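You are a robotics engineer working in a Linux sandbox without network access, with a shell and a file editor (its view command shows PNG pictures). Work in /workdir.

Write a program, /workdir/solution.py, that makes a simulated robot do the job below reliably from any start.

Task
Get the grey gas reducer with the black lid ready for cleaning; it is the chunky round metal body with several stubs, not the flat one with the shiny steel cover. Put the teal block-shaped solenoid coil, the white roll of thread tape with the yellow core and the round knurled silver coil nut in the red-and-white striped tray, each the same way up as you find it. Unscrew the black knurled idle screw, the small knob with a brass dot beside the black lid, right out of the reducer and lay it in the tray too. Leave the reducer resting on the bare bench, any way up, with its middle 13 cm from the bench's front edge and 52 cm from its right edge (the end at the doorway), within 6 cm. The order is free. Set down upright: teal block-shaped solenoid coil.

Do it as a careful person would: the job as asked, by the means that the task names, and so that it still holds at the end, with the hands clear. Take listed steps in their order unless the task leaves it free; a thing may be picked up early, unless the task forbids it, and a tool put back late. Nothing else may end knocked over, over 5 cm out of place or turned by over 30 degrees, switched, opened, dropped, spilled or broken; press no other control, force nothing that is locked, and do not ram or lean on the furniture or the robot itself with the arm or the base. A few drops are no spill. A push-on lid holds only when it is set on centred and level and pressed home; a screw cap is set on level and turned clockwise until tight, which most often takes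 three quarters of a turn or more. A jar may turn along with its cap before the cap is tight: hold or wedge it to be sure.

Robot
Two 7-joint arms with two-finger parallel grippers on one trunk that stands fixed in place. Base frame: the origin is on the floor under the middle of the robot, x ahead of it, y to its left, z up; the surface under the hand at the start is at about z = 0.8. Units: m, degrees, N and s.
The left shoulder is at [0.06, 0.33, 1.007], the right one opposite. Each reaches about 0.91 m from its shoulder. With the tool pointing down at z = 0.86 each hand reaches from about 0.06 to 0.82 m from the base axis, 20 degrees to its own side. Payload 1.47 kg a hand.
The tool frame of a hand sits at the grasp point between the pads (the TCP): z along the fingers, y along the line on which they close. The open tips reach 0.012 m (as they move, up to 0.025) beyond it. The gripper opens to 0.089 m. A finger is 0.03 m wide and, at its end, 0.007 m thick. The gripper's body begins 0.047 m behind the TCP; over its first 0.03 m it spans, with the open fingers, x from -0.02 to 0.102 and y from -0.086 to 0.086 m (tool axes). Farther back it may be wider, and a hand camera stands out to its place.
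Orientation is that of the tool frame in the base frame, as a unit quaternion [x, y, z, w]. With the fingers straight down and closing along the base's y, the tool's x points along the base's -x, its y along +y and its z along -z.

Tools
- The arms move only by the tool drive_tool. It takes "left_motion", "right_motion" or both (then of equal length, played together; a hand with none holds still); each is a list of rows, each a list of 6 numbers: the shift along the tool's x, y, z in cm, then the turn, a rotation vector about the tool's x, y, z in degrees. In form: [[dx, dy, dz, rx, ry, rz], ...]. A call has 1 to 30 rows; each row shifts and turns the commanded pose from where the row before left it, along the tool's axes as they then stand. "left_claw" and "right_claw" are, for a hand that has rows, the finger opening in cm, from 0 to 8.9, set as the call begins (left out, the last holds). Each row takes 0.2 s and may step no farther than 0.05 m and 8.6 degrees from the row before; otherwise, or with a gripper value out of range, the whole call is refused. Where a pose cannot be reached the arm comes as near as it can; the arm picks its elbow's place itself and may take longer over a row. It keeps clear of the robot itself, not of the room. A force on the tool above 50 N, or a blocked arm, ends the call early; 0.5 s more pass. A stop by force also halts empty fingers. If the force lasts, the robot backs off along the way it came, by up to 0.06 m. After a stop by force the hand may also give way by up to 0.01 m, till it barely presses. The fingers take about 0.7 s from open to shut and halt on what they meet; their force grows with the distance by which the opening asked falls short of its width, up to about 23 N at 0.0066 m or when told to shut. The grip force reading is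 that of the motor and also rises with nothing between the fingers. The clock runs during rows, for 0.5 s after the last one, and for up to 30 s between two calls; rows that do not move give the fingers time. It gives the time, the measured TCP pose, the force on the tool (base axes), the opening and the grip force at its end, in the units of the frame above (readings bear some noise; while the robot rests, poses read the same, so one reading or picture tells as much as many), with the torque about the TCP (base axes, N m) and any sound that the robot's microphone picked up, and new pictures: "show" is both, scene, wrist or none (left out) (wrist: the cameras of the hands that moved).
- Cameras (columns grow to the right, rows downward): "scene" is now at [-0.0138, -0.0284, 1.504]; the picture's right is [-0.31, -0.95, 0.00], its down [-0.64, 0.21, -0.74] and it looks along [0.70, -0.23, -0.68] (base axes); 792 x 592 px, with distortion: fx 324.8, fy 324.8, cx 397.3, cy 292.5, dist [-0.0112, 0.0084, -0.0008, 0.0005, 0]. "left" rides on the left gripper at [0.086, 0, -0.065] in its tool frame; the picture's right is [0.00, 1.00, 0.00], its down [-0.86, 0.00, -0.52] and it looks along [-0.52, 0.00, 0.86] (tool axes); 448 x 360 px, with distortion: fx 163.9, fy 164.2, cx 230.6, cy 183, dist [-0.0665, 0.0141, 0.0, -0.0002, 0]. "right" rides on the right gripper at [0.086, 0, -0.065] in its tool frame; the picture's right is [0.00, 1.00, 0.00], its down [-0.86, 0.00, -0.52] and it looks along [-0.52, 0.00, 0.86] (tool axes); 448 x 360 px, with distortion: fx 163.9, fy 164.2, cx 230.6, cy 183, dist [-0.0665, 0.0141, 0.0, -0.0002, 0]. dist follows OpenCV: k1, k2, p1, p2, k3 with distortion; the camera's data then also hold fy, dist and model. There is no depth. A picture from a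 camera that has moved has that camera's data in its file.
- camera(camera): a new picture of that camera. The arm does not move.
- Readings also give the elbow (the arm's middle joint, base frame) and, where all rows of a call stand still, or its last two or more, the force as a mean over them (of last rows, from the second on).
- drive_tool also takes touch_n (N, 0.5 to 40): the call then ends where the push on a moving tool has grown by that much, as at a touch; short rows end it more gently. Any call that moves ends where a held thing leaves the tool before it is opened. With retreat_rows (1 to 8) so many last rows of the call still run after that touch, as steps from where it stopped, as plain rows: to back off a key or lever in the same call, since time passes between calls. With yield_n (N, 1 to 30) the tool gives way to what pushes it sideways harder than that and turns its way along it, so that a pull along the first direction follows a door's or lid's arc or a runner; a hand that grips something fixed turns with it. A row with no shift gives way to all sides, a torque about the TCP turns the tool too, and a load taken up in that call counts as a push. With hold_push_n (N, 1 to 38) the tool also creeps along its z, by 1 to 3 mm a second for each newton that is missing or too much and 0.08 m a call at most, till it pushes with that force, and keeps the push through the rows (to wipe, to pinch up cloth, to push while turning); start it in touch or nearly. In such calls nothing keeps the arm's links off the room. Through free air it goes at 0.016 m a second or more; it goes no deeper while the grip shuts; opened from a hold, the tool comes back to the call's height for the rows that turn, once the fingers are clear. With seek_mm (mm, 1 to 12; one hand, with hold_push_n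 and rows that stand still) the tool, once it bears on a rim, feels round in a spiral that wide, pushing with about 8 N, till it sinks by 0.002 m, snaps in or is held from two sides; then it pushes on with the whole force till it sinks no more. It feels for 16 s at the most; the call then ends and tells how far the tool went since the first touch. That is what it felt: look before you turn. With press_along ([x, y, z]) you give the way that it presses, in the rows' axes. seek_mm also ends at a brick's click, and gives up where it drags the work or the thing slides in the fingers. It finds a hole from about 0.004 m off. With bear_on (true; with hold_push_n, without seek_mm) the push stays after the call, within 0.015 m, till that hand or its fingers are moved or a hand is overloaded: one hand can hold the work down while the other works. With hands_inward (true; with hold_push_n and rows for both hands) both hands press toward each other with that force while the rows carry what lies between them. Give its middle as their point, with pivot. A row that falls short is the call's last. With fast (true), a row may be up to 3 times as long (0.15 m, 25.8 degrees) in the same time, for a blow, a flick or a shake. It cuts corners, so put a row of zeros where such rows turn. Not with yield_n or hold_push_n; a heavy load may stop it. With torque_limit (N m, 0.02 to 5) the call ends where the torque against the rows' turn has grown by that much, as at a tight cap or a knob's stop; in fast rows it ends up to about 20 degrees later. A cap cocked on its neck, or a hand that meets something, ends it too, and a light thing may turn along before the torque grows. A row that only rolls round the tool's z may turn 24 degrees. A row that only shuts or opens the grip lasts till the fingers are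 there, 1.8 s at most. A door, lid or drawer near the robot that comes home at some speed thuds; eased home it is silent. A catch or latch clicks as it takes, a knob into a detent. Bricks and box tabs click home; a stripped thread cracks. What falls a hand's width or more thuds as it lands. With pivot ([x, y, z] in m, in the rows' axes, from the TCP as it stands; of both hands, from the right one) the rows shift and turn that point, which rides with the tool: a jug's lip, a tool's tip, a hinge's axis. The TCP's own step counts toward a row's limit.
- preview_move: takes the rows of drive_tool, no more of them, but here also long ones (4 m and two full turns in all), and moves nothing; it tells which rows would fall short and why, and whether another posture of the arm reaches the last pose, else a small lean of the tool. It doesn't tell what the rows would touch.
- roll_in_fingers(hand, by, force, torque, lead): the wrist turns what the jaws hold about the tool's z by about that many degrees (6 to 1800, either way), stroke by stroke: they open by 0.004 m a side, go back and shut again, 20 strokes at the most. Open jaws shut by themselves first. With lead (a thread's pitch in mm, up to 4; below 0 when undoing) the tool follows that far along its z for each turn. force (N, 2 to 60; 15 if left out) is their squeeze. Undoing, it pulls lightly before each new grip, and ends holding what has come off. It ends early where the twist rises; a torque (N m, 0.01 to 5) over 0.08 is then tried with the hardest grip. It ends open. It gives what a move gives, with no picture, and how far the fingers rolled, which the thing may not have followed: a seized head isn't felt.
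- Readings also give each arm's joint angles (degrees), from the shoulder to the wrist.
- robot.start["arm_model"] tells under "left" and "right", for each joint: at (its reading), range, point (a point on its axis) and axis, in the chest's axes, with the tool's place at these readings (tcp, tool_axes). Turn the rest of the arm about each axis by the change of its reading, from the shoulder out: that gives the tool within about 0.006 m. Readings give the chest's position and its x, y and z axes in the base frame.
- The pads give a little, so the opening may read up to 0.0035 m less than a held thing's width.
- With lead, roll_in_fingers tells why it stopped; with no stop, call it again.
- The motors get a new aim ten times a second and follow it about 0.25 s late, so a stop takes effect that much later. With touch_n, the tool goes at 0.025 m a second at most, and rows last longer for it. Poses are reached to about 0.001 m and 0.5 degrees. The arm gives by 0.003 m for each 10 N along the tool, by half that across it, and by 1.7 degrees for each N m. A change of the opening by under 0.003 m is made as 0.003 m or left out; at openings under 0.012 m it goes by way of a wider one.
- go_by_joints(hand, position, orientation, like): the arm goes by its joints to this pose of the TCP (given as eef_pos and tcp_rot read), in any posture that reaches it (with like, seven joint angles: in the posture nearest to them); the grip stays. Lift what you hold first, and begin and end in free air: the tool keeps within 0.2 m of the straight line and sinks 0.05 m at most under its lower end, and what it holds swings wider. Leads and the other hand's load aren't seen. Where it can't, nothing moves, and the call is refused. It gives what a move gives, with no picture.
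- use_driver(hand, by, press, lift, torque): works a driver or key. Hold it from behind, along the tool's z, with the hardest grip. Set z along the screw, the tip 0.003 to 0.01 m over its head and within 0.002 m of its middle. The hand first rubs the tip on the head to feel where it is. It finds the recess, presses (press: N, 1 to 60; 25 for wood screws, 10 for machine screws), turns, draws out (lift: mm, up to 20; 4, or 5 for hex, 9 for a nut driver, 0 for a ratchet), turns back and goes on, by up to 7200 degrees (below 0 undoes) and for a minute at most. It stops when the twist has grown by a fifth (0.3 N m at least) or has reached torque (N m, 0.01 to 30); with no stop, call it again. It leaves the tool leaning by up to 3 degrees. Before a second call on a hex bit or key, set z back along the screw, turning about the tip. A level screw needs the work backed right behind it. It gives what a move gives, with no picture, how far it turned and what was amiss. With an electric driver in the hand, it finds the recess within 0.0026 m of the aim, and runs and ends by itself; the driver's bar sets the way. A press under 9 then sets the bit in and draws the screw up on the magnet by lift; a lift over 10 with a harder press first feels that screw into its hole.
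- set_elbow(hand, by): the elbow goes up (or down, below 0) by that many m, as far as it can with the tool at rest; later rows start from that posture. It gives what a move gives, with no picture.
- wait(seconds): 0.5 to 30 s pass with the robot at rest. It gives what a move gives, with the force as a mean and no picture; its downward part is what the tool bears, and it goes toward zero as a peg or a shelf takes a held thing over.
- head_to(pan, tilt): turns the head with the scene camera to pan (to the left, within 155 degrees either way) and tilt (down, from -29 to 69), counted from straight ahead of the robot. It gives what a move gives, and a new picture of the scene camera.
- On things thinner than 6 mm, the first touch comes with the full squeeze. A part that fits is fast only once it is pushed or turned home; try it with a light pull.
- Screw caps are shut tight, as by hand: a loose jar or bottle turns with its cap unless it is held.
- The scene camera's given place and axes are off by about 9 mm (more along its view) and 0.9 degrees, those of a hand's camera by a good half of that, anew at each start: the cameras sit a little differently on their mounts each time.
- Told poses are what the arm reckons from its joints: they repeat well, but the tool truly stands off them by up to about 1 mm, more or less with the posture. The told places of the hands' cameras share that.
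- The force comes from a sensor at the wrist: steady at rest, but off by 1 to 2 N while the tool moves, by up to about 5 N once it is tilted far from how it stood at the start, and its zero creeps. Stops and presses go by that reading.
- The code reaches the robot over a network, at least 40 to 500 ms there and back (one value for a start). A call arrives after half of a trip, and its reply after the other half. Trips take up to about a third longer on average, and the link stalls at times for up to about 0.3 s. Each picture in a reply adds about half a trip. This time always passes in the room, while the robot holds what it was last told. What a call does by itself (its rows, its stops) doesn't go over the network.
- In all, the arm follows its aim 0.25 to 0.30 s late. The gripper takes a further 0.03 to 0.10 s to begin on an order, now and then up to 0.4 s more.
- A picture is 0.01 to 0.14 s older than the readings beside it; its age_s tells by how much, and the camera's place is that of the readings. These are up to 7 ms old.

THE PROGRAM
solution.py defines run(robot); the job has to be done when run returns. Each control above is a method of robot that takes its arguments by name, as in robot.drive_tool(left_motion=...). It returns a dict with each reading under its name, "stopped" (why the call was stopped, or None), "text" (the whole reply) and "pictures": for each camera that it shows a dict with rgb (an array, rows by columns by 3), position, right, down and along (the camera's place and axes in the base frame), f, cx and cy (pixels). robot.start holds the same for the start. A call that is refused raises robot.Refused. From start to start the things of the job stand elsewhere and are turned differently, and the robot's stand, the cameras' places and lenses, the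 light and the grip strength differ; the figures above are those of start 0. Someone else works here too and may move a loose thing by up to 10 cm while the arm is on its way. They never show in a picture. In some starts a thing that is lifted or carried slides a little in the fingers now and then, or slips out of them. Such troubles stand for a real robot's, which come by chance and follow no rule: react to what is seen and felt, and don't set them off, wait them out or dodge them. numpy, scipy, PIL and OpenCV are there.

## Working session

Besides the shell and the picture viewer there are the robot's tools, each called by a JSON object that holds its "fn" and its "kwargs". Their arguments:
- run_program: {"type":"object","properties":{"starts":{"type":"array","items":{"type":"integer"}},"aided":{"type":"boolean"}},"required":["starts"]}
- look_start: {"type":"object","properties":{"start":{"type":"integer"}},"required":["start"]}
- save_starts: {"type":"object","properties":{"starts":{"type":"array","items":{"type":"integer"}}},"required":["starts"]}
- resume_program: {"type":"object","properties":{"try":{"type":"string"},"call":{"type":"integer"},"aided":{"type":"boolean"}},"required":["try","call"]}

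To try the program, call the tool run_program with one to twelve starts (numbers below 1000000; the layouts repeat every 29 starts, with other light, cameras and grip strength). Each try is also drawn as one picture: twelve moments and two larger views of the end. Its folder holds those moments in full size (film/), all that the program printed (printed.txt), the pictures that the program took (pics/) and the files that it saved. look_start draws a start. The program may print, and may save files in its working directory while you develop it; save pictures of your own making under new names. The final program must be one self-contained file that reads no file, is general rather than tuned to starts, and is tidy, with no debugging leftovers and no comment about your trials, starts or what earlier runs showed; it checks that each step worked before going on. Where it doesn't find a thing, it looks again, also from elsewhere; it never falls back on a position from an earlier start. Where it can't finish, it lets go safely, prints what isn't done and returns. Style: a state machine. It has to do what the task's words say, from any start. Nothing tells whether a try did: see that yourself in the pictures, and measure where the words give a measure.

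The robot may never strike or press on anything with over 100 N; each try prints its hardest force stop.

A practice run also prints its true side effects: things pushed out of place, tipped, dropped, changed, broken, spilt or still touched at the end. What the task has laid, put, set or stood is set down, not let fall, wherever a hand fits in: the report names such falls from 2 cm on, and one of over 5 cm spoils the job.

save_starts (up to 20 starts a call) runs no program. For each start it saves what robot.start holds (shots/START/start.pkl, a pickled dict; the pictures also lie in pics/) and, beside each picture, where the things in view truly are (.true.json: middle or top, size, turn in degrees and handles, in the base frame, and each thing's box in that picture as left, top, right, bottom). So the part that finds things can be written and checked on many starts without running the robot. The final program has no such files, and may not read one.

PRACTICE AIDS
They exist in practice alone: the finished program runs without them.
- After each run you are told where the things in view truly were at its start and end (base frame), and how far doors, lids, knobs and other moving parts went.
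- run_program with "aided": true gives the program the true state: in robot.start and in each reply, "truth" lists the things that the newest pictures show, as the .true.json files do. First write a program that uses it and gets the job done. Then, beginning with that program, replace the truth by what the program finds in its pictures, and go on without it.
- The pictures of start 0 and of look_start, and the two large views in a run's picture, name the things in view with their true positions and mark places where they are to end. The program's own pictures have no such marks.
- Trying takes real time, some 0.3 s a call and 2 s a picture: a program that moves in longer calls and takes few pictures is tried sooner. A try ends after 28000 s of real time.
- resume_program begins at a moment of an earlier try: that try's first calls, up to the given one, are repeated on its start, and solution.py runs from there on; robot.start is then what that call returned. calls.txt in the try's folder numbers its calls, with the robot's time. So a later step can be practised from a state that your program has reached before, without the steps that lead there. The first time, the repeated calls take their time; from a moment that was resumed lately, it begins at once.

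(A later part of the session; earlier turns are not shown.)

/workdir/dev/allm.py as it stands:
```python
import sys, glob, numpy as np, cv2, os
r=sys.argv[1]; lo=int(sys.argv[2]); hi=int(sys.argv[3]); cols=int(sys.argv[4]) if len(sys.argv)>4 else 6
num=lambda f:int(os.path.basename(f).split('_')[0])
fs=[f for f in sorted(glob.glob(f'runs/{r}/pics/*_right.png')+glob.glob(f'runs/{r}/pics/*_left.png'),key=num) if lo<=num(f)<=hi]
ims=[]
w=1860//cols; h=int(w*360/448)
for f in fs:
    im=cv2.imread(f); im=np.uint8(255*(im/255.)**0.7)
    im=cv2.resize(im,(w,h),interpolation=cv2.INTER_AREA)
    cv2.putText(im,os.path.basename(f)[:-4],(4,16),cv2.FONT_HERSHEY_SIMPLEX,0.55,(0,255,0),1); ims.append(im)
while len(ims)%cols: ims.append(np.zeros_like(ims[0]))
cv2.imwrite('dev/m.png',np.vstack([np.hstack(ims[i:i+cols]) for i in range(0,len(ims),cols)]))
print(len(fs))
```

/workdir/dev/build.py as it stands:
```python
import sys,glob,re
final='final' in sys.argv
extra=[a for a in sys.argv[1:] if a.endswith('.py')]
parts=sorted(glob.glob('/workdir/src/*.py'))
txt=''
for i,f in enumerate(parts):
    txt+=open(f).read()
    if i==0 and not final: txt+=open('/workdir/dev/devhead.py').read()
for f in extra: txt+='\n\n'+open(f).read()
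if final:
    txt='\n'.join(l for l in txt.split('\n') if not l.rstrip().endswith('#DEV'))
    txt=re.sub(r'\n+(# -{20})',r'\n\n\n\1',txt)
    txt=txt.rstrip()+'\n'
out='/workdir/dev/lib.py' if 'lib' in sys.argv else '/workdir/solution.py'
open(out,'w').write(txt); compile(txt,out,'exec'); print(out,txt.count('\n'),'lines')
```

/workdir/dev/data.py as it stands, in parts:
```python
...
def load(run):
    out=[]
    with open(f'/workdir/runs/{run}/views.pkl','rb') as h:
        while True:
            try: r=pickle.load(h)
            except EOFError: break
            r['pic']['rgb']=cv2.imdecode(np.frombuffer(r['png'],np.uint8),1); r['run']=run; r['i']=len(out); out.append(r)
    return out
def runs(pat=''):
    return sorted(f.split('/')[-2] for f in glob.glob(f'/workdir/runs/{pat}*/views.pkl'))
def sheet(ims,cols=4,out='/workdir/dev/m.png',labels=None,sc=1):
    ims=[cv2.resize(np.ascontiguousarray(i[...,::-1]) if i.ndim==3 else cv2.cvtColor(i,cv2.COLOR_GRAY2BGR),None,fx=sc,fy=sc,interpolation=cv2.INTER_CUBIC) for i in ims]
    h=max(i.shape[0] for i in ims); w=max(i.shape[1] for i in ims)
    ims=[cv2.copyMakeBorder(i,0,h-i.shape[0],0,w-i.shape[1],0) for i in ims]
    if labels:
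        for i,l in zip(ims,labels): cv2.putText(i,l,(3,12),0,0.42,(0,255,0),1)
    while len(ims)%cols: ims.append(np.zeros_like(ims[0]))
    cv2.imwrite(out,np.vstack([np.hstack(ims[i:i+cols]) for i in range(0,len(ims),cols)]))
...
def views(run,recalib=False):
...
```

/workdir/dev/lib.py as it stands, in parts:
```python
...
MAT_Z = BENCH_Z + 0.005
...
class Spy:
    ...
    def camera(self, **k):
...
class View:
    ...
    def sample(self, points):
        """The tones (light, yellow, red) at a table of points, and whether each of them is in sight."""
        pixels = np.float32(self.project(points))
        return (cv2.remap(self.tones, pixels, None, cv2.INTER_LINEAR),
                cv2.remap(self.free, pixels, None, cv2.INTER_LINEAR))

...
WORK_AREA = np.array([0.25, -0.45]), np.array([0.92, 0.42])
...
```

```bash
cd /workdir && sed -n 50,66p runs/072_start158/calls.txt; cat dev/aid.py | head -40; grep -l "nut" dev/e*.py; cat dev/data.py | head -60
```

```text
50 118.0 s drive_tool
51 118.2 s camera
52 119.7 s drive_tool
53 119.9 s camera
54 120.9 s drive_tool
55 123.0 s drive_tool
56 125.1 s drive_tool
57 129.5 s drive_tool
58 131.4 s drive_tool
59 133.2 s drive_tool
60 135.0 s drive_tool
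61 135.2 s camera
62 138.8 s drive_tool
63 139.0 s camera
64 142.6 s drive_tool
65 142.8 s camera
66 146.4 s drive_tool
STROKES = 90


def find(name, views, known):
    t = TRUTH.get(name)
    if t is None:
        return None
    c = np.array(t['centre'])
    if name == 'tray':
        return Spot(c[:2], BENCH_Z, wrap(t['yaw'] - 90, 180) + 90)
    if name == 'reducer':
        return Spot(c[:2], c[2] - REDUCER_RISE, t['yaw'])
    if name == 'coil':
        yaw = t['yaw'] - 90
        return Spot(c[:2] - 0.0075 * level(yaw)[:2], t['foot_top_z'][0], yaw)
    return Spot(c[:2], t['foot_top_z'][0], 0.0)
dev/e21.py
dev/e23.py
dev/e25.py
dev/e32.py
dev/e34.py
dev/e8.py
import pickle,cv2,numpy as np,glob,re
def load(run):
    out=[]
    with open(f'/workdir/runs/{run}/views.pkl','rb') as h:
        while True:
            try: r=pickle.load(h)
            except EOFError: break
            r['pic']['rgb']=cv2.imdecode(np.frombuffer(r['png'],np.uint8),1); r['run']=run; r['i']=len(out); out.append(r)
    return out
def runs(pat=''):
    return sorted(f.split('/')[-2] for f in glob.glob(f'/workdir/runs/{pat}*/views.pkl'))
def sheet(ims,cols=4,out='/workdir/dev/m.png',labels=None,sc=1):
    ims=[cv2.resize(np.ascontiguousarray(i[...,::-1]) if i.ndim==3 else cv2.cvtColor(i,cv2.COLOR_GRAY2BGR),None,fx=sc,fy=sc,interpolation=cv2.INTER_CUBIC) for i in ims]
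    h=max(i.shape[0] for i in ims); w=max(i.shape[1] for i in ims)
    ims=[cv2.copyMakeBorder(i,0,h-i.shape[0],0,w-i.shape[1],0) for i in ims]
    if labels:
        for i,l in zip(ims,labels): cv2.putText(i,l,(3,12),0,0.42,(0,255,0),1)
    while len(ims)%cols: ims.append(np.zeros_like(ims[0]))
    cv2.imwrite(out,np.vstack([np.hstack(ims[i:i+cols]) for i in range(0,len(ims),cols)]))
def show(recs,cols=4,sc=1):
    sheet([r['pic']['rgb'] for r in recs],cols,labels=[f"{r['run']} {r['i']} {r['chain'][-1]} {r['task']}" for r in recs],sc=sc)
import os
def views(run,recalib=False):
    import lib
    recs=load(run); f=f'/workdir/runs/{run}/calib.pkl'
    for r in recs:
        h=r['cam']; rd=r['reading']
        r['pose']=lib.Pose(np.array(rd[h+'_eef_pos']),lib.Rotation.from_quat(rd[h+'_tcp_rot']).as_matrix())
        r['v']=lib.View(r['pic'],[lib.placed(p,r['pose']) for p in lib.hand_outline(rd[h+'_opening'])])
    if os.path.exists(f) and not recalib: err=pickle.load(open(f,'rb'))
    else:
        err={}
        for h in ('right','left'):
            vs=[r['v'] for r in recs if r['cam']==h and 'overview' in r['chain']][:(10 if run[:3]>='055' else 8)]
            if len(vs)>=6: err[h]=lib.mounting_error(vs)
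        pickle.dump(err,open(f,'wb'))
    for r in recs: r['v'].correct(err.get(r['cam'],np.zeros(6)))
    return recs
```

```bash
cd /workdir && cat > dev/probe.txt <<'E'
def run(robot):
    truth = robot.camera(camera="right").get("truth") or robot.start.get("truth")
    for thing in truth:
        if "tilt" in thing and "nut" in thing["name"]:
            print(thing)
E
cp dev/probe.txt solution.py; awk '$2>348 && $2<362' runs/024_start22/calls.txt; cd dev; python3 - <<'E'
import pickle,glob
for f in sorted(glob.glob('/workdir/runs/*/views.pkl')):
    n={}
    with open(f,'rb') as h:
        while True:
            try: r=pickle.load(h)
            except EOFError: break
            t=r['truth'].get('nut')
            if t and 45<t['tilt']<135 and t['centre'][2]<0.82: k=(tuple(t['centre']),t['yaw'],tuple(t['foot_top_z'])); n[k]=n.get(k,0)+1
    if n: print(f.split('/')[-2],n)
E
cat e34.py; cat e32.py | head -50
```

```text
154 349.0 s drive_tool
155 350.9 s drive_tool
156 352.6 s drive_tool
157 352.8 s camera
158 357.1 s drive_tool
159 357.3 s camera
160 360.3 s drive_tool
161 360.5 s camera
015_start10 {((0.521, -0.064, 0.81), -90.0, (0.8, 0.819)): 5}
015_start12 {((0.518, -0.111, 0.81), -80.0, (0.8, 0.819)): 5}
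015_start13 {((0.52, -0.121, 0.81), -90.0, (0.8, 0.819)): 5}
023_start19 {((0.478, -0.071, 0.81), -93.0, (0.8, 0.819)): 49}
def run(robot):
    robot = Spy(robot, quiet=True)
    job = Job(robot)
    arm = job.arm
    g = arm.pose
    arm.rows([STILL] * 4)
    print('at', g.p.round(4), 'heading', round(heading_of(g.R)), 'lean', round(180 - tilt_of(g.R)), 'open', arm.opening, 'F', arm.force, 'q', arm.joints, 'elbow', arm.read('elbow'))
    robot.camera(camera='right'); robot.camera(camera='scene')
    red = tpose('reducer', TRUTH['reducer']); obs = Obstacles({'reducer': red})
    print('nut', TRUTH['nut']['centre'], 'reducer', TRUTH['reducer']['centre'])
    for k in range(3):
        stopped = arm.play(between(arm.pose, backed(g, -0.017), 0.003, 2.0), touch_n=2.5)
        print('feel', stopped, ((arm.pose.p - g.p) @ g.R * 1000).round(1), arm.force, arm.read('torque'), 'room %.1f' % (1000 * obs.clearance(hand_shape(arm.opening), [arm.pose])))
        arm.rows([STILL] * 4)
        print('   rest', arm.force)
        arm.go(g, step=0.02)
    for k in range(1, 10):
        arm.play([backed(g, -0.002 * k)] * 4)
        print(k * 2, ((arm.pose.p - g.p) @ g.R * 1000).round(1), arm.force, arm.read('torque'), 'room %.1f' % (1000 * obs.clearance(hand_shape(arm.opening), [arm.pose])), TRUTH['reducer']['centre'], TRUTH['nut']['centre'])
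        if np.linalg.norm(arm.force) > 8: break
    robot.camera(camera='right'); robot.camera(camera='scene'); robot.camera(camera='left')
# practice: let the coil fall tilted, once, somewhere on its way
import random as _random
_dropped = set()
def dev_carry(job, way):
    name = job.hold.name
    if name != 'coil' or name in _dropped:
        return
    _dropped.add(name)
    rng = _random.Random(hash((round(float(job.link.robot.start['right_eef_pos'][0]), 4), 3)))
    k = max(5, int(len(way) * rng.uniform(0.5, 0.95)))
    job.arm.arrive(way[:k])
    here = job.arm.pose
    coil = compose(here, inverted(job.hold.tool))
    options = [(axis, sign) for axis in (0, 0, 0, 1) for sign in (-1, 1)]
    rng.shuffle(options)
    for axis, sign in options:
        T = turn_about(coil.R[:, axis], sign * 58)
        goal = Pose(coil.p + T @ (here.p - coil.p) + 0.012 * Z, T @ here.R)
        w = between(here, goal, 0.01, 6.0)
        if tilt_of(goal.R) > 105 and job.arm.follows(w, job.arm.joints) is not None and job.obstacles().clearance(hand_shape(0.06), w) > 0.005 and placed(hand_shape(0.06)[:, :3], goal)[:, 2].min() > 0.84:
            log('   INJECT', axis, sign, k, len(way))
            job.arm.arrive(w)
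            break
    job.arm.grip(job.hold.width + 0.03)
    job.arm.go(shifted(job.arm.pose, 0.04 * Z))
    job.arm.go(Pose(job.arm.pose.p, here.R))
    job.arm.grip(job.hold.width - 0.010)
    job.link.reading['stopped'] = 'the held thing left the tool'
    raise Setback('injected drop')
del TASKS['screw'], TASKS['nut']
```

```bash
cd /workdir && grep -n "#DEV" src/*.py | cut -c1-190; python3 dev/allm.py 072_start158 440 490 6
```

```text
src/10_arm.py:50:        dev_reply(self.reading)  #DEV
src/10_arm.py:188:        log('   go', self.name, poses[-1].p.round(3), 'err %.1f mm %.1f deg' % (distance * 1000, angle), self.joints.round().astype(int), stopped or (self.link.reading['tex
src/10_arm.py:253:        log('   jump', self.joints.round(), joints.round(), gap(self.pose, goal)) if abs(self.joints - joints).max() > 25 or gap(self.pose, goal)[0] > 0.003 else None  #DEV
src/10_arm.py:264:        log('   unwind', self.joints.round())  #DEV
src/10_arm.py:268:            log('   unwind by rising')  #DEV
src/20_view.py:98:    log('   calib', (abs(misses(x)) < 0.7).sum(), len(misses(x)), (x * scale * [1000, 1000, 1000, 57.3, 57.3, 57.3]).round(2))  #DEV
src/35_looks.py:117:    notes = []  #DEV
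src/35_looks.py:124:        notes.append((is_plausible(name, pose, others), score, shown, pose))  #DEV
src/35_looks.py:128:    dev_seen(name, best, notes, len(views))  #DEV
src/35_looks.py:164:    log('   shows %.2f of %.0f' % (shown / max(in_sight, 1), in_sight))  #DEV
src/35_looks.py:186:    log('   corner', corners[np.argmax(scores)].round(3), round(azimuth_of(inward), 1), round(score, 2), scores.max().round(2))  #DEV
src/50_job.py:55:            log(state.name, self.task or '')  #DEV
src/50_job.py:59:                log('SETBACK', setback)  #DEV
src/50_job.py:172:                log('   no way to viewpoint', side)  #DEV
src/50_job.py:227:        log('   POSTPONE', self.task)  #DEV
src/50_job.py:269:                log('   plan', grasp.arm.name, grasp.pose.p.round(3), 'heading', round(heading_of(grasp.pose.R)), 'lean', round(180 - tilt_of(grasp.pose.R)), 'w %.3f open %
src/50_job.py:303:            log('   early', (gap(arm.pose, tool)[0] * 1000).round(1), arm.force)  #DEV
src/50_job.py:310:        log('   width', found, arm.force)  #DEV
src/50_job.py:332:            log('   sunk', (1000 * (arm.pose.p[2] - BENCH_Z - drum_grip(REDUCER_STANCE).p[2])).round(1), arm.force)  #DEV
src/50_job.py:359:        grip = arm.pose  #DEV
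src/50_job.py:362:            if stroke % 8 == 0: log('   stroke', stroke, arm.opening, ((arm.pose.p - grip.p) @ grip.R * 1000).round(1), gap(arm.pose, grip)[1].round(1), versus('reducer', s
src/50_job.py:390:            log('   pull', self.strokes, pulled, ((arm.force - rest) @ arm.pose.R).round(1), arm.opening, TRUTH.get('reducer', {}).get('tilt'))  #DEV
src/50_job.py:409:        log('   short', (gap(arm.pose, grip)[0] * 1000).round(1), gap(arm.pose, grip)[1].round(1), arm.force, arm.joints)  #DEV
src/50_job.py:413:        log('   width', width, arm.force)  #DEV
src/50_job.py:430:        log('   carry', 'bench' * on_bench, 'foot %.3f' % placed(hold.load, way[-1])[:, 2].min(), 'heading', round(heading_of(self.release.R)), 'slot', (relative(compose(se
src/50_job.py:431:        dev_carry(self, way)  #DEV
src/50_job.py:450:        log('   down', touched, ((arm.pose.p - self.release.p) * 1000).round(1), arm.force, arm.opening)  #DEV
src/50_job.py:465:        log('   recover', arm.pose.p, arm.opening, arm.force, self.link.reading['stopped'])  #DEV
src/50_job.py:497:    robot = Spy(robot)  #DEV
12
```

View /workdir/dev/m.png

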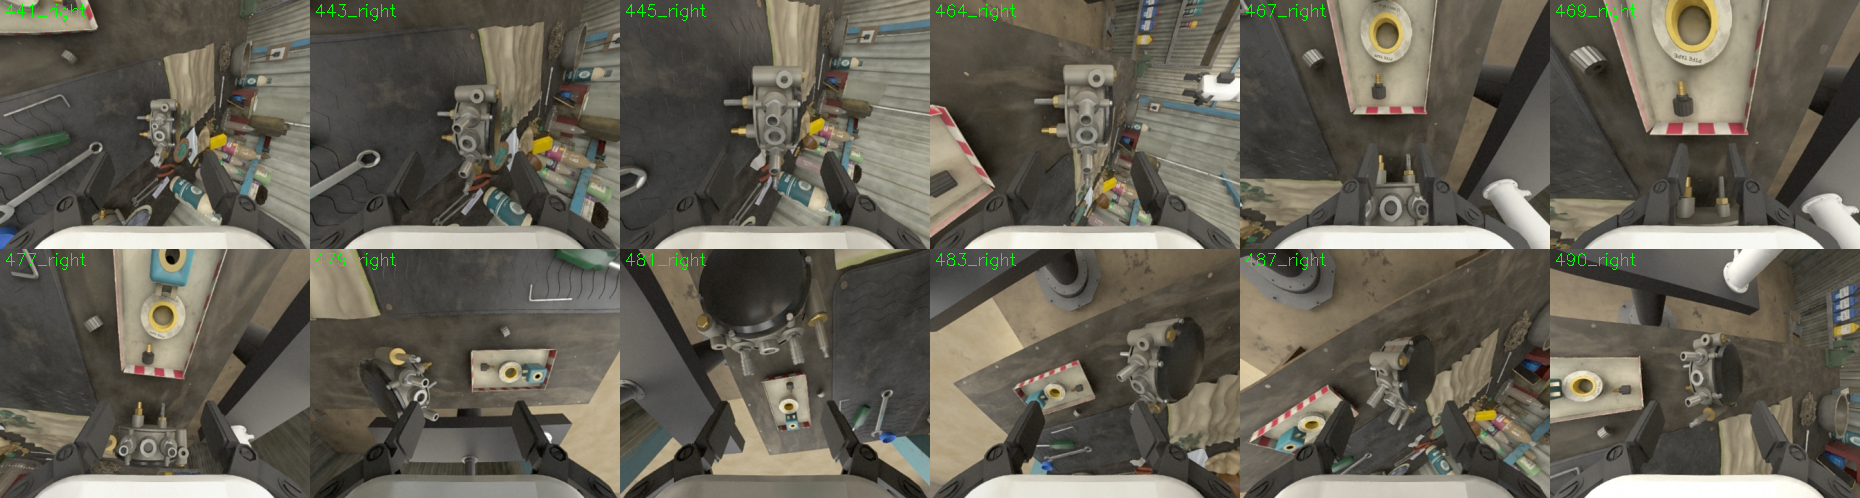

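{"fn": "resume_program", "kwargs": {"try": "024_start22", "call": 157, "aided": true}}

```text
start 22: the program ran to its end; ended at 353 s after 1 calls; force stops 0; side effects: coil nut tipped; striped tray was pushed out of place; picture: runs/073_start22/film.png
truly, at the start (base frame, m): teal solenoid coil middle [0.595, -0.102, 0.825], turned -125.0 degrees; striped card tray top [0.41, -0.17, 0.802], turned -90.0 degrees; thread tape spool middle [0.575, -0.031, 0.813], turned 177.0 degrees; knurled coil nut middle [0.655, -0.16, 0.811], turned -90.0 degrees; black-lidded gas reducer middle [0.733, -0.018, 0.857], turned 168.0 degrees; bench front strip top [0.41, 0.18, 0.8], turned -90.0 degrees; striped card tray middle [0.41, -0.17, 0.81], turned -90.0 degrees; black knurled idle screw middle [0.657, -0.031, 0.912], turned 168.0 degrees; hex key middle [0.575, -0.231, 0.807], turned -88.0 degrees; green screwdriver middle [0.612, -0.316, 0.817], turned -107.0 degrees
truly, at the end (base frame, m): teal solenoid coil middle [0.368, -0.177, 0.84], turned -44.0 degrees; striped card tray top [0.346, -0.171, 0.802], turned -105.0 degrees; thread tape spool middle [0.35, -0.171, 0.812], turned 180.0 degrees; knurled coil nut middle [0.35, -0.105, 0.81], turned -165.0 degrees; black-lidded gas reducer middle [0.733, -0.018, 0.857], turned 168.0 degrees; bench front strip top [0.41, 0.18, 0.8], turned -90.0 degrees; striped card tray middle [0.346, -0.171, 0.81], turned -105.0 degrees; hex key middle [0.575, -0.231, 0.807], turned -88.0 degrees; black knurled idle screw middle [0.657, -0.031, 0.912], turned 168.0 degrees; green screwdriver middle [0.612, -0.316, 0.817], turned -107.0 degrees; cotton waste wad middle [0.622, 0.658, 0.82];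 19 mm spanner middle [0.705, -0.288, 0.809], turned -87.0 degrees
{'name': 'knurled coil nut', 'centre': [0.35, -0.105, 0.81], 'size': [0.022, 0.019, 0.013], 'yaw': -165.0, 'tilt': 180, 'foot_top_z': [0.804, 0.817]}
```

{"fn": "resume_program", "kwargs": {"try": "072_start158", "call": 61, "aided": true}}

```text
start 158: the program ran to its end; ended at 136 s after 1 calls; force stops 0; side effects: coil nut tipped; picture: runs/074_start158/film.png
truly, at the start (base frame, m): teal solenoid coil middle [0.645, -0.052, 0.825], turned -125.0 degrees; striped card tray top [0.46, -0.12, 0.802], turned -90.0 degrees; thread tape spool middle [0.625, 0.119, 0.813], turned -147.0 degrees; knurled coil nut middle [0.705, -0.11, 0.811], turned -90.0 degrees; black-lidded gas reducer middle [0.783, 0.032, 0.857], turned 168.0 degrees; bench front strip top [0.46, 0.23, 0.8], turned -90.0 degrees; striped card tray middle [0.46, -0.12, 0.81], turned -90.0 degrees
truly, at the end (base frame, m): teal solenoid coil middle [0.462, -0.166, 0.824], turned 180.0 degrees; striped card tray top [0.46, -0.12, 0.802], turned -90.0 degrees; thread tape spool middle [0.461, -0.117, 0.812], turned -12.0 degrees; knurled coil nut middle [0.556, -0.096, 0.81], turned -147.0 degrees; black-lidded gas reducer middle [0.783, 0.032, 0.857], turned 168.0 degrees; bench front strip top [0.46, 0.23, 0.8], turned -90.0 degrees; striped card tray middle [0.46, -0.12, 0.81], turned -90.0 degrees; hex key middle [0.625, -0.181, 0.807], turned -88.0 degrees; green screwdriver middle [0.662, -0.266, 0.817], turned -107.0 degrees; black knurled idle screw middle [0.707, 0.019, 0.912], turned 168.0 degrees; 19 mm spanner middle [0.755, -0.238, 0.809], turned -87.0 degrees; cotton waste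 wad middle [0.672, 0.708, 0.82]; blue jar lid middle [0.805, -0.362, 0.813], turned -90.0 degrees
{'name': 'knurled coil nut', 'centre': [0.556, -0.096, 0.81], 'size': [0.022, 0.019, 0.013], 'yaw': -147.0, 'tilt': 90, 'foot_top_z': [0.795, 0.824]}
```

```bash
cd /workdir && cat > solution.py <<'E'
def run(robot):
    s = robot.start
    print("stop:", s.get("stopped"), s["right_eef_pos"], s["right_tcp_rot"], s["right_opening"], s.get("sound"))
    print(s["text"][:600])
    truth = robot.camera(camera="right").get("truth") or robot.start.get("truth")
    for thing in truth:
        if "tilt" in thing and "nut" in thing["name"]:
            print(thing)
E
for a in "072_start158 53" "065_start143 70" "066_start149 55" "066_start150 53" "066_start152 51" "072_start160 50" ; do set -- $a; echo "$1: $(awk -v n=$2 '$1>=n && $1<=n+8 {printf "%s:%s:%s ", $1,$2,substr($4,1,1)}' runs/$1/calls.txt)"; done
```

```text
072_start158: 53:119.9:c 54:120.9:d 55:123.0:d 56:125.1:d 57:129.5:d 58:131.4:d 59:133.2:d 60:135.0:d 61:135.2:c 
065_start143: 70:148.0:c 71:149.0:d 72:151.0:d 73:153.1:d 74:156.7:d 75:158.6:d 76:160.2:d 77:161.7:d 78:161.8:c 
066_start149: 55:162.7:c 56:164.0:d 57:166.2:d 58:168.6:d 59:175.1:d 60:177.1:d 61:178.8:d 62:183.4:d 63:183.6:c 
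066_start150: 53:119.9:c 54:121.0:d 55:123.2:d 56:125.0:d 57:129.0:d 58:131.1:d 59:132.8:d 60:134.3:d 61:134.5:c 
066_start152: 51:119.2:c 52:120.4:d 53:122.7:d 54:124.9:d 55:128.9:d 56:130.9:d 57:132.8:d 58:134.2:d 59:134.5:c 
072_start160: 50:121.5:c 51:122.9:d 52:123.2:c 53:124.3:d 54:126.5:d 55:128.6:d 56:133.9:d 57:134.2:c 58:137.6:d 
```

{"fn": "resume_program", "kwargs": {"try": "072_start158", "call": 57, "aided": true}}

```text
start 158: the program ran to its end; ended at 130 s after 1 calls; force stops 0; side effects: coil nut tipped; picture: runs/075_start158/film.png
truly, at the start (base frame, m): teal solenoid coil middle [0.645, -0.052, 0.825], turned -125.0 degrees; striped card tray top [0.46, -0.12, 0.802], turned -90.0 degrees; thread tape spool middle [0.625, 0.119, 0.813], turned -147.0 degrees; knurled coil nut middle [0.705, -0.11, 0.811], turned -90.0 degrees; black-lidded gas reducer middle [0.783, 0.032, 0.857], turned 168.0 degrees; bench front strip top [0.46, 0.23, 0.8], turned -90.0 degrees; striped card tray middle [0.46, -0.12, 0.81], turned -90.0 degrees
truly, at the end (base frame, m): teal solenoid coil middle [0.462, -0.166, 0.824], turned 180.0 degrees; striped card tray top [0.46, -0.12, 0.802], turned -90.0 degrees; thread tape spool middle [0.461, -0.117, 0.812], turned -12.0 degrees; knurled coil nut middle [0.556, -0.096, 0.81], turned -147.0 degrees; black-lidded gas reducer middle [0.783, 0.032, 0.857], turned 168.0 degrees; bench front strip top [0.46, 0.23, 0.8], turned -90.0 degrees; striped card tray middle [0.46, -0.12, 0.81], turned -90.0 degrees; hex key middle [0.625, -0.181, 0.807], turned -88.0 degrees; black knurled idle screw middle [0.707, 0.019, 0.912], turned 168.0 degrees; green screwdriver middle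 [0.662, -0.266, 0.817], turned -107.0 degrees; 19 mm spanner middle [0.755, -0.238, 0.809], turned -87.0 degrees; cotton waste wad middle [0.672, 0.708, 0.82]; blue jar lid middle [0.805, -0.362, 0.813], turned -90.0 degrees
stop: stopped in row 16 (right hand): the held thing left the tool; the commanded pose is now the measured one [0.5104, -0.0767, 0.8581] [0.726, -0.688, 0.003, -0.001] 0.0104 None
time_s: 129.5
left_eef_pos: [0.4289, 0.5883, 1.097]
left_tcp_rot: [0.954, 0.299, -0.001, 0.001]
left_force: [0.0, -0.5, 0.0]
left_torque: [0.08, -0.02, -0.02]
left_opening: 0.0889
left_grip_force: 0.0
left_joint angles: [-32.3, -5.2, -2.6, 101.3, -0.1, 83.9, -0.1]
left_elbow: [0.0801, 0.3459, 1.3041]
right_eef_pos: [0.5104, -0.0767, 0.8581]
right_tcp_rot: [0.726, -0.688, 0.003, -0.001]
right_force: [0.1, -0.3, -0.2]
right_torque: [0.04, 0.02, 0.0]
right_opening: 0.0104
right_grip_force: 0.1
right_joint angles: [27.8, 16.2, 1.7, 115.3, -1.1, 48.3, 117.1]
right_elbow: [0.176, -0.267, 1.274]
righ
{'name': 'knurled coil nut', 'centre': [0.556, -0.096, 0.81], 'size': [0.022, 0.019, 0.013], 'yaw': -147.0, 'tilt': 90, 'foot_top_z': [0.795, 0.824]}
```

{"fn": "resume_program", "kwargs": {"try": "066_start150", "call": 57, "aided": true}}

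```text
start 150: the program ran to its end; ended at 129 s after 1 calls; force stops 0; side effects: none; picture: runs/076_start150/film.png
truly, at the start (base frame, m): teal solenoid coil middle [0.595, -0.102, 0.825], turned -125.0 degrees; striped card tray top [0.41, -0.17, 0.802], turned -90.0 degrees; thread tape spool middle [0.571, 0.049, 0.813], turned -84.0 degrees; knurled coil nut middle [0.655, -0.16, 0.811], turned -90.0 degrees; black-lidded gas reducer middle [0.733, -0.018, 0.857], turned 168.0 degrees; bench front strip top [0.41, 0.18, 0.8], turned -90.0 degrees; black knurled idle screw middle [0.657, -0.031, 0.912], turned 168.0 degrees; striped card tray middle [0.41, -0.17, 0.81], turned -90.0 degrees; hex key middle [0.575, -0.231, 0.807], turned -88.0 degrees
truly, at the end (base frame, m): teal solenoid coil middle [0.413, -0.215, 0.824], turned 180.0 degrees; striped card tray top [0.41, -0.17, 0.802], turned -90.0 degrees; thread tape spool middle [0.412, -0.168, 0.812], turned -55.0 degrees; knurled coil nut middle [0.576, -0.14, 0.811], turned -77.0 degrees; black-lidded gas reducer middle [0.733, -0.018, 0.857], turned 168.0 degrees; bench front strip top [0.41, 0.18, 0.8], turned -90.0 degrees; hex key middle [0.575, -0.231, 0.807], turned -88.0 degrees; striped card tray middle [0.41, -0.17, 0.81], turned -90.0 degrees; green screwdriver middle [0.612, -0.316, 0.817], turned -107.0 degrees; black knurled idle screw middle [0.657, -0.031, 0.912], turned 168.0 degrees; 19 mm spanner middle [0.705, -0.288, 0.809], turned -87.0 degrees; cotton waste wad middle [0.622, 0.658, 0.82]; blue jar lid middle [0.755, -0.412, 0.813], turned -90.0 degrees; black hose elbow middle [0.885, 0.089, 0.811], turned -90.0 degrees
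stop: stopped in row 13 (right hand): the held thing left the tool; the commanded pose is now the measured one [0.5257, -0.1355, 0.8587] [0.752, -0.659, 0.003, -0.001] 0.0105 None
time_s: 129.0
left_eef_pos: [0.4283, 0.5879, 1.0972]
left_tcp_rot: [0.953, 0.302, 0.001, 0.002]
left_force: [-0.1, -0.1, -0.5]
left_torque: [0.03, -0.02, 0.01]
left_opening: 0.0889
left_grip_force: 0.2
left_joint angles: [-28.9, -5.5, -5.8, 101.7, -0.4, 83.7, 0.4]
left_elbow: [0.0781, 0.3459, 1.3039]
right_eef_pos: [0.5257, -0.1355, 0.8587]
right_tcp_rot: [0.752, -0.659, 0.003, -0.001]
right_force: [0.2, -0.1, 0.0]
right_torque: [0.0, 0.03, -0.01]
right_opening: 0.0105
right_grip_force: 0.0
right_joint angles: [14.8, 14.2, 8.3, 118.3, -3.1, 47.4, 107.5]
right_elbow: [0.176, -0.2909, 1.278]
rig
{'name': 'knurled coil nut', 'centre': [0.576, -0.14, 0.811], 'size': [0.022, 0.019, 0.013], 'yaw': -77.0, 'tilt': 0, 'foot_top_z': [0.805, 0.818]}
```

```bash
cd /workdir && cp old/final_065.py solution.py && python3 dev/build.py lib && cd dev && cat > t64.py <<'E'
import data, lib, numpy as np, cv2
from lib import *
ims=[]
for run in data.runs('064'):
    recs=data.views(run); vs=[r['v'] for r in recs if 'overview' in r['chain'] and r['cam']=='right'][:10]
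    low,high=WORK_AREA
    grid=np.stack(np.meshgrid(*(np.arange(a,b,0.004) for a,b in zip(low,high)),MAT_Z+0.012,indexing='ij'),-1)[:,:,0]
    s=[v.sample(grid) for v in vs]; seen=sum(f for _,f in s)
    t=sum(t*f[...,None] for t,f in s)/np.maximum(seen,1e-3)[...,None]; t[seen<0.9]=np.nan
    red=t[...,2]-np.nanmedian(t[...,2])
    im=np.uint8(np.clip(np.nan_to_num(np.exp(t[...,0]))*1.6,0,255))[...,None].repeat(3,-1)
    im[np.nan_to_num(abs(red))>0.15]=(255,255,0); im[np.nan_to_num(abs(red))>0.25]=(255,0,0)
    ims.append(im[::-1,::-1])
data.sheet(ims,4,sc=2)
E
python3 t64.py | grep -v calib
```

```text
/workdir/dev/lib.py 1715 lines
```

View /workdir/dev/m.png

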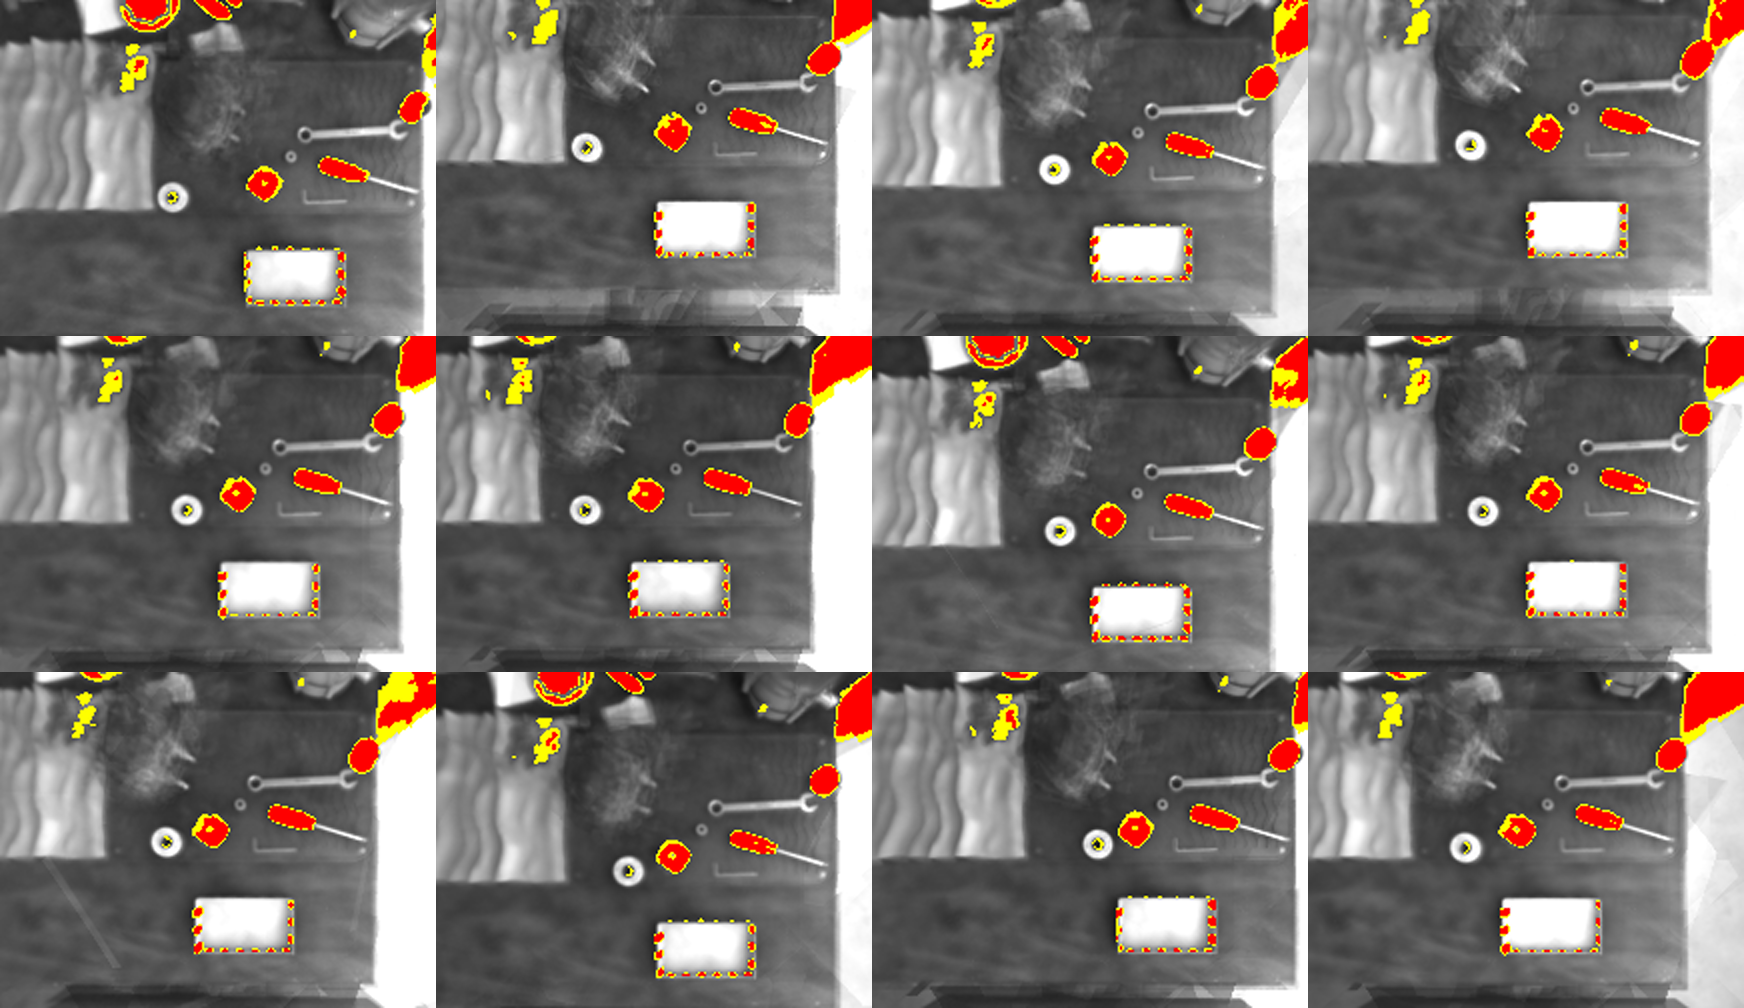

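```bash
cd /workdir && cmp solution.py old/final_065.py && echo same && wc -l src/*.py solution.py && cat src/40_plan.py
```

```text
same
   136 src/00_head.py
   103 src/05_things.py
   277 src/10_arm.py
   102 src/20_view.py
   117 src/30_match.py
   187 src/35_looks.py
   192 src/40_plan.py
   498 src/50_job.py
  1583 solution.py
  3195 total


# ---------------------------------------------------------------- planning

Grasp = namedtuple("Grasp", "arm pose width opening loose")  # loose: good only for moving the part as it lies
# A thing in the fingers: its surface in the tool frame, the tool's pose in the frame of the thing as it will rest,
# and, after a loose grasp, the attitude in which it is to be set down again.
Hold = namedtuple("Hold", "name width load tool lying", defaults=[None])
GRASP_PLAY, TIGHT_PLAY, RELEASE_PLAY, KNOB_PLAY = 0.020, 0.008, 0.007, 0.013  # the fingers' gap beyond a thing's width
# By how much of its top a tall part is taken: as a rule, where the tray's wall is in the way, and to stand it up.
GRIP_BAND, NARROW_BAND, WIDE_BAND = 0.020, 0.011, 0.032
HOVER = 0.075
KNOB_DEPTH = 0.017  # from the TCP to the top of the knob while it is screwed in


def is_upright(pose):
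    return tilt_of(pose.R) < 1


def in_tray(pose, tray):
    return bool((abs(relative(pose, tray).p[:2]) < (TRAY_INSIDE + TRAY_OUTSIDE) / 2).all())


def hold_of(name, pose, tool, width, loose=False):
    load = placed(SURFACES[name], relative(pose, tool))
    return Hold(name, width, load, relative(tool, pose), pose.R if loose else None)


def drawn_screw(width):
    """The screw as it comes out of the reducer. It is laid down tip first, leaning, and sinks onto its side."""
    middle = KNOB_DEPTH - THREAD_LENGTH + KNOB_HALF
    load = placed(SURFACES["screw"], Pose(middle * Z, turn_about(Y, -90)))
    tip = Pose(SCREW_TIP * X + (0.002 - PARTS["screw"].height / 2) * Z, downward(0, 40))
    return Hold("screw", width, load, backed(tip, middle + SCREW_TIP))


def knob_grip(reducer):
    """The tool pose from which a stroke begins; the fingers pass the next stub at both ends of it."""
    return compose(reducer, Pose(KNOB_TOP + KNOB_DEPTH * Z, downward(0) @ rz(50)))


def drum_grip(reducer):
    return compose(reducer, Pose(DRUM_GRIP, downward(0)))


def above_bench(hand, pose):
    body = hand[hand[:, 2] < -0.04]
    return (placed(body[:, :3], pose)[:, 2] - body[:, 3]).min() > MAT_Z + 0.005


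def shuts_freely(tool, width, play, obstacles):
    """Whether nothing else would get between the fingers along with the part."""
    return all(obstacles.clearance(hand_shape(width + share * play), [tool]) > 0 for share in (0.0, 0.5))


def seated(name, pose, R, up, band, play):
    """Grasps (tool pose, width, by how much the pads reach past the middle) turned by R that take a part by a band at
    its top; up points to that top. They go as deep as the ground allows, both here and where it is set down."""
    points = SURFACES[name] @ pose.R.T
    across, heights = points @ R[:, 1], points @ up
    width = np.ptp(across)
    middle = up * (heights.max() - min(band, np.ptp(heights)) / 2) + R[:, 1] * (across.min() + across.max()) / 2
    aside = np.linspace(-0.011, 0.011, 23)
    depth = np.full(len(aside), 0.013)
    for top, deepest in ((Z, np.inf), (up, band / 2)):
        slope, height = top @ R, ((middle - points) @ top).max()
        corners = 0.015 * abs(slope[0]) + aside * slope[0] + ((width + play) / 2 + 0.007) * abs(slope[1])
        depth = np.minimum(depth, (min(height - 0.002, deepest) - corners) / -slope[2])
    reach = np.minimum(depth, 0.015 - abs(aside))
    for i in {int(np.argmax(reach - 0.01 * abs(aside))), 0, 3, len(aside) - 4, len(aside) - 1}:
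        if reach[i] > 0.002:
            tool = Pose(pose.p + middle - R @ [aside[i], 0, fingertip(width) - depth[i]], R)
            yield tool, width, reach[i] - 0.1 * abs(aside[i])


def part_grasps(name, pose, loose, arms, obstacles):
    """The grasps that have room round a part, the best first."""
    axes, options = np.eye(3) if loose else pose.R, []
    as_it_is, tall = loose or is_upright(pose), PARTS[name].height > GRIP_BAND
    bands = (GRIP_BAND, NARROW_BAND if as_it_is else WIDE_BAND) if tall else (GRIP_BAND,)
    for heading, tilt in itertools.product(range(0, 360, 15 if loose else PARTS[name].step),
                                           (0, 15, 30, 45) if as_it_is else range(-20, 75, 10)):
        R = axes @ downward(heading, tilt)
        lean, seats = 180 - tilt_of(R), []
        for band, play in itertools.product(bands, (GRASP_PLAY, TIGHT_PLAY)) if lean < 75 else ():
            for tool, width, reach in seated(name, pose, R, axes[:, 2], band, play):
                hand = hand_shape(width + play)
                room = obstacles.clearance(hand, [backed(tool, back) for back in (0.0, 0.012, 0.025, 0.05, HOVER)])
                if room > 0.001 and above_bench(hand, tool) and shuts_freely(tool, width, play, obstacles):
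                    cost = 2 * (width - play - band) - min(room, 0.025) - 2 * min(reach, 0.006)
                    seats.append((cost + 0.0002 * (abs(tilt) + lean), tool, width, play))
        for arm in arms if seats else ():
            cost, tool, width, play = min(seats, key=lambda seat: seat[0])
            twist = abs(wrap(heading_of(R) - arm.bearing(tool)))
            if twist < 160:
                cost += 0.00005 * twist + 0.012 * (arm.side > 0)
                options.append((cost, Grasp(arm, tool, width, width + play, loose)))
    return [grasp for _, grasp in sorted(options, key=lambda option: option[0])]


def places(name, ground, wanted, limits, attitudes, obstacles, margin=0.003):
    """Poses on the level of ground, within limits of it and near wanted, into which a thing can be lowered; each with
    a cost."""
    steps = np.arange(-40, 41) * max(0.004, margin / 3)
    grid = np.add(wanted, np.stack(np.meshgrid(steps, steps), -1).reshape(-1, 2))
    grid = grid[(abs(grid) <= limits).all(1)]
    body, found, points = as_spheres(SURFACES[name]), [], 0
    resting = [standing(name, ground.R @ attitude, np.zeros(3)) for attitude in attitudes]
    for offset in grid[np.argsort(np.linalg.norm(grid - wanted, axis=1))]:
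        poses = [shifted(pose, placed(np.append(offset, 0), ground)) for pose in resting]
        rooms = [obstacles.clearance(body, [shifted(pose, rise * Z) for rise in (0.0, 0.013, 0.026)])
                 for pose in (poses[:1] if name in ROUND_PARTS else poses)]
        found += [(pose, 0.15 * np.linalg.norm(offset - wanted) - min(room, 0.005))
                  for pose, room in zip(poses, itertools.cycle(rooms)) if room > margin]
        points += max(rooms) > margin
        if points == 24:
            break
    return found


def tray_places(name, attitude, tray, obstacles):
    part, turns = PARTS[name], range(0, 360, PARTS[name].step)
    return places(name, shifted(tray, TRAY_FLOOR * Z), part.slot, TRAY_INSIDE - part.width / 2,
                  [rz(turn) @ attitude for turn in turns], obstacles)


def reducer_places(goal, obstacles):
    attitudes = [rz(turn) @ REDUCER_STANCE.R for turn in (198, 183, 213)]
    return places("reducer", goal, (0, 0), (0.025, 0.036), attitudes, obstacles)


def spare_places(name, attitude, corner, obstacles):
    """Places along the front of the bench where a part has room to be taken anew."""
    attitudes = [rz(turn) @ attitude for turn in range(0, 360, 30)]
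    strip = compose(corner, Pose(np.array([0.15, 0.33, 0.0]), np.eye(3)))
    return places(name, strip, (0.0, 0.15), (0.05, 0.26), attitudes, obstacles, 0.05)


def carry_way(arm, start, joints, release, hold, obstacles):
    """The lowest clear way from start to a pose above the release, or None."""
    end = arm.posture(release)
    if end is None:
        return None
    if hold.name == "reducer":
        step, turn, lowest = 0.012, 3.0, 0.015
    else:  # so high that a part that has slid to the fingers' ends still passes the tray's rim
        step, turn, lowest = 0.02, 5.0, TRAY_RIM - 0.007 + min(PARTS[hold.name].height, GRIP_BAND)
    straight = [start] + between(start, release, step, turn, arm.winding(release, end) - arm.winding(start, joints))
    feet = np.array([placed(hold.load, pose)[:, 2].min() for pose in straight]) - MAT_Z
    sinking = np.clip(1 - np.arange(len(straight)) / max(len(straight) / 2, 4), 0, 1)
    shape = np.vstack([hand_shape(hold.width), as_spheres(hold.load)])
    for lift in np.arange(lowest, 0.12, 0.008):
        rises = lift + max(feet[0] - lift, 0) * sinking - feet
        way = [shifted(pose, rise * Z) for pose, rise in zip(straight, rises)]
        if obstacles.clearance(shape, way[:1]) < 0.001 and lift > lowest + 0.02:
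            return None
        if obstacles.clearance(shape, way[:3]) > 0.002 and obstacles.clearance(shape, way[3:] or way) > 0.007:
            way = between(start, way[0], step / 2.5, turn) + way
            return None if arm.follows(way[::2] + [release], joints) is None else way
    return None


def plan_carry(arm, start, joints, hold, targets, obstacles):
    """The pose at which the held thing rests at the best of the targets and the way there, or None."""
    hand, options = hand_shape(hold.width + RELEASE_PLAY), []
    for target, cost in targets:
        release = compose(target, hold.tool)
        heading = heading_of(release.R)
        room = obstacles.clearance(hand, [release, shifted(release, 0.02 * Z)])
        if room > 0 and abs(wrap(heading - arm.bearing(release))) < 160 and above_bench(hand, release):
            turn = abs(wrap(heading - heading_of(start.R)))
            stretch = max(release.R[:, 2] @ level(arm.bearing(release)), 0)  # a straight wrist tends to flip over
            awkward = 0 if hold.name == "reducer" else 0.00001 * turn + 0.01 * stretch
            options.append((cost - min(room, 0.008) + awkward, release))
    tried = Counter()
    for _, release in sorted(options, key=lambda option: option[0]):
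        heading = round(heading_of(release.R))
        tried[heading] += 1
        way = carry_way(arm, start, joints, release, hold, obstacles) if tried[heading] <= 2 else None
        if way:
            return release, way
    return None


def plan_grasp(name, pose, loose, arms, targets, obstacles):
    """The best grasp from which the part can be taken to one of the targets, or None."""
    for grasp in part_grasps(name, pose, loose, arms, obstacles)[:40]:
        joints = grasp.arm.follows([grasp.pose], grasp.arm.posture(backed(grasp.pose, HOVER)))
        hold = hold_of(name, pose, grasp.pose, grasp.width)
        if joints is not None and plan_carry(grasp.arm, grasp.pose, joints, hold, targets, obstacles):
            return grasp
    return None
```

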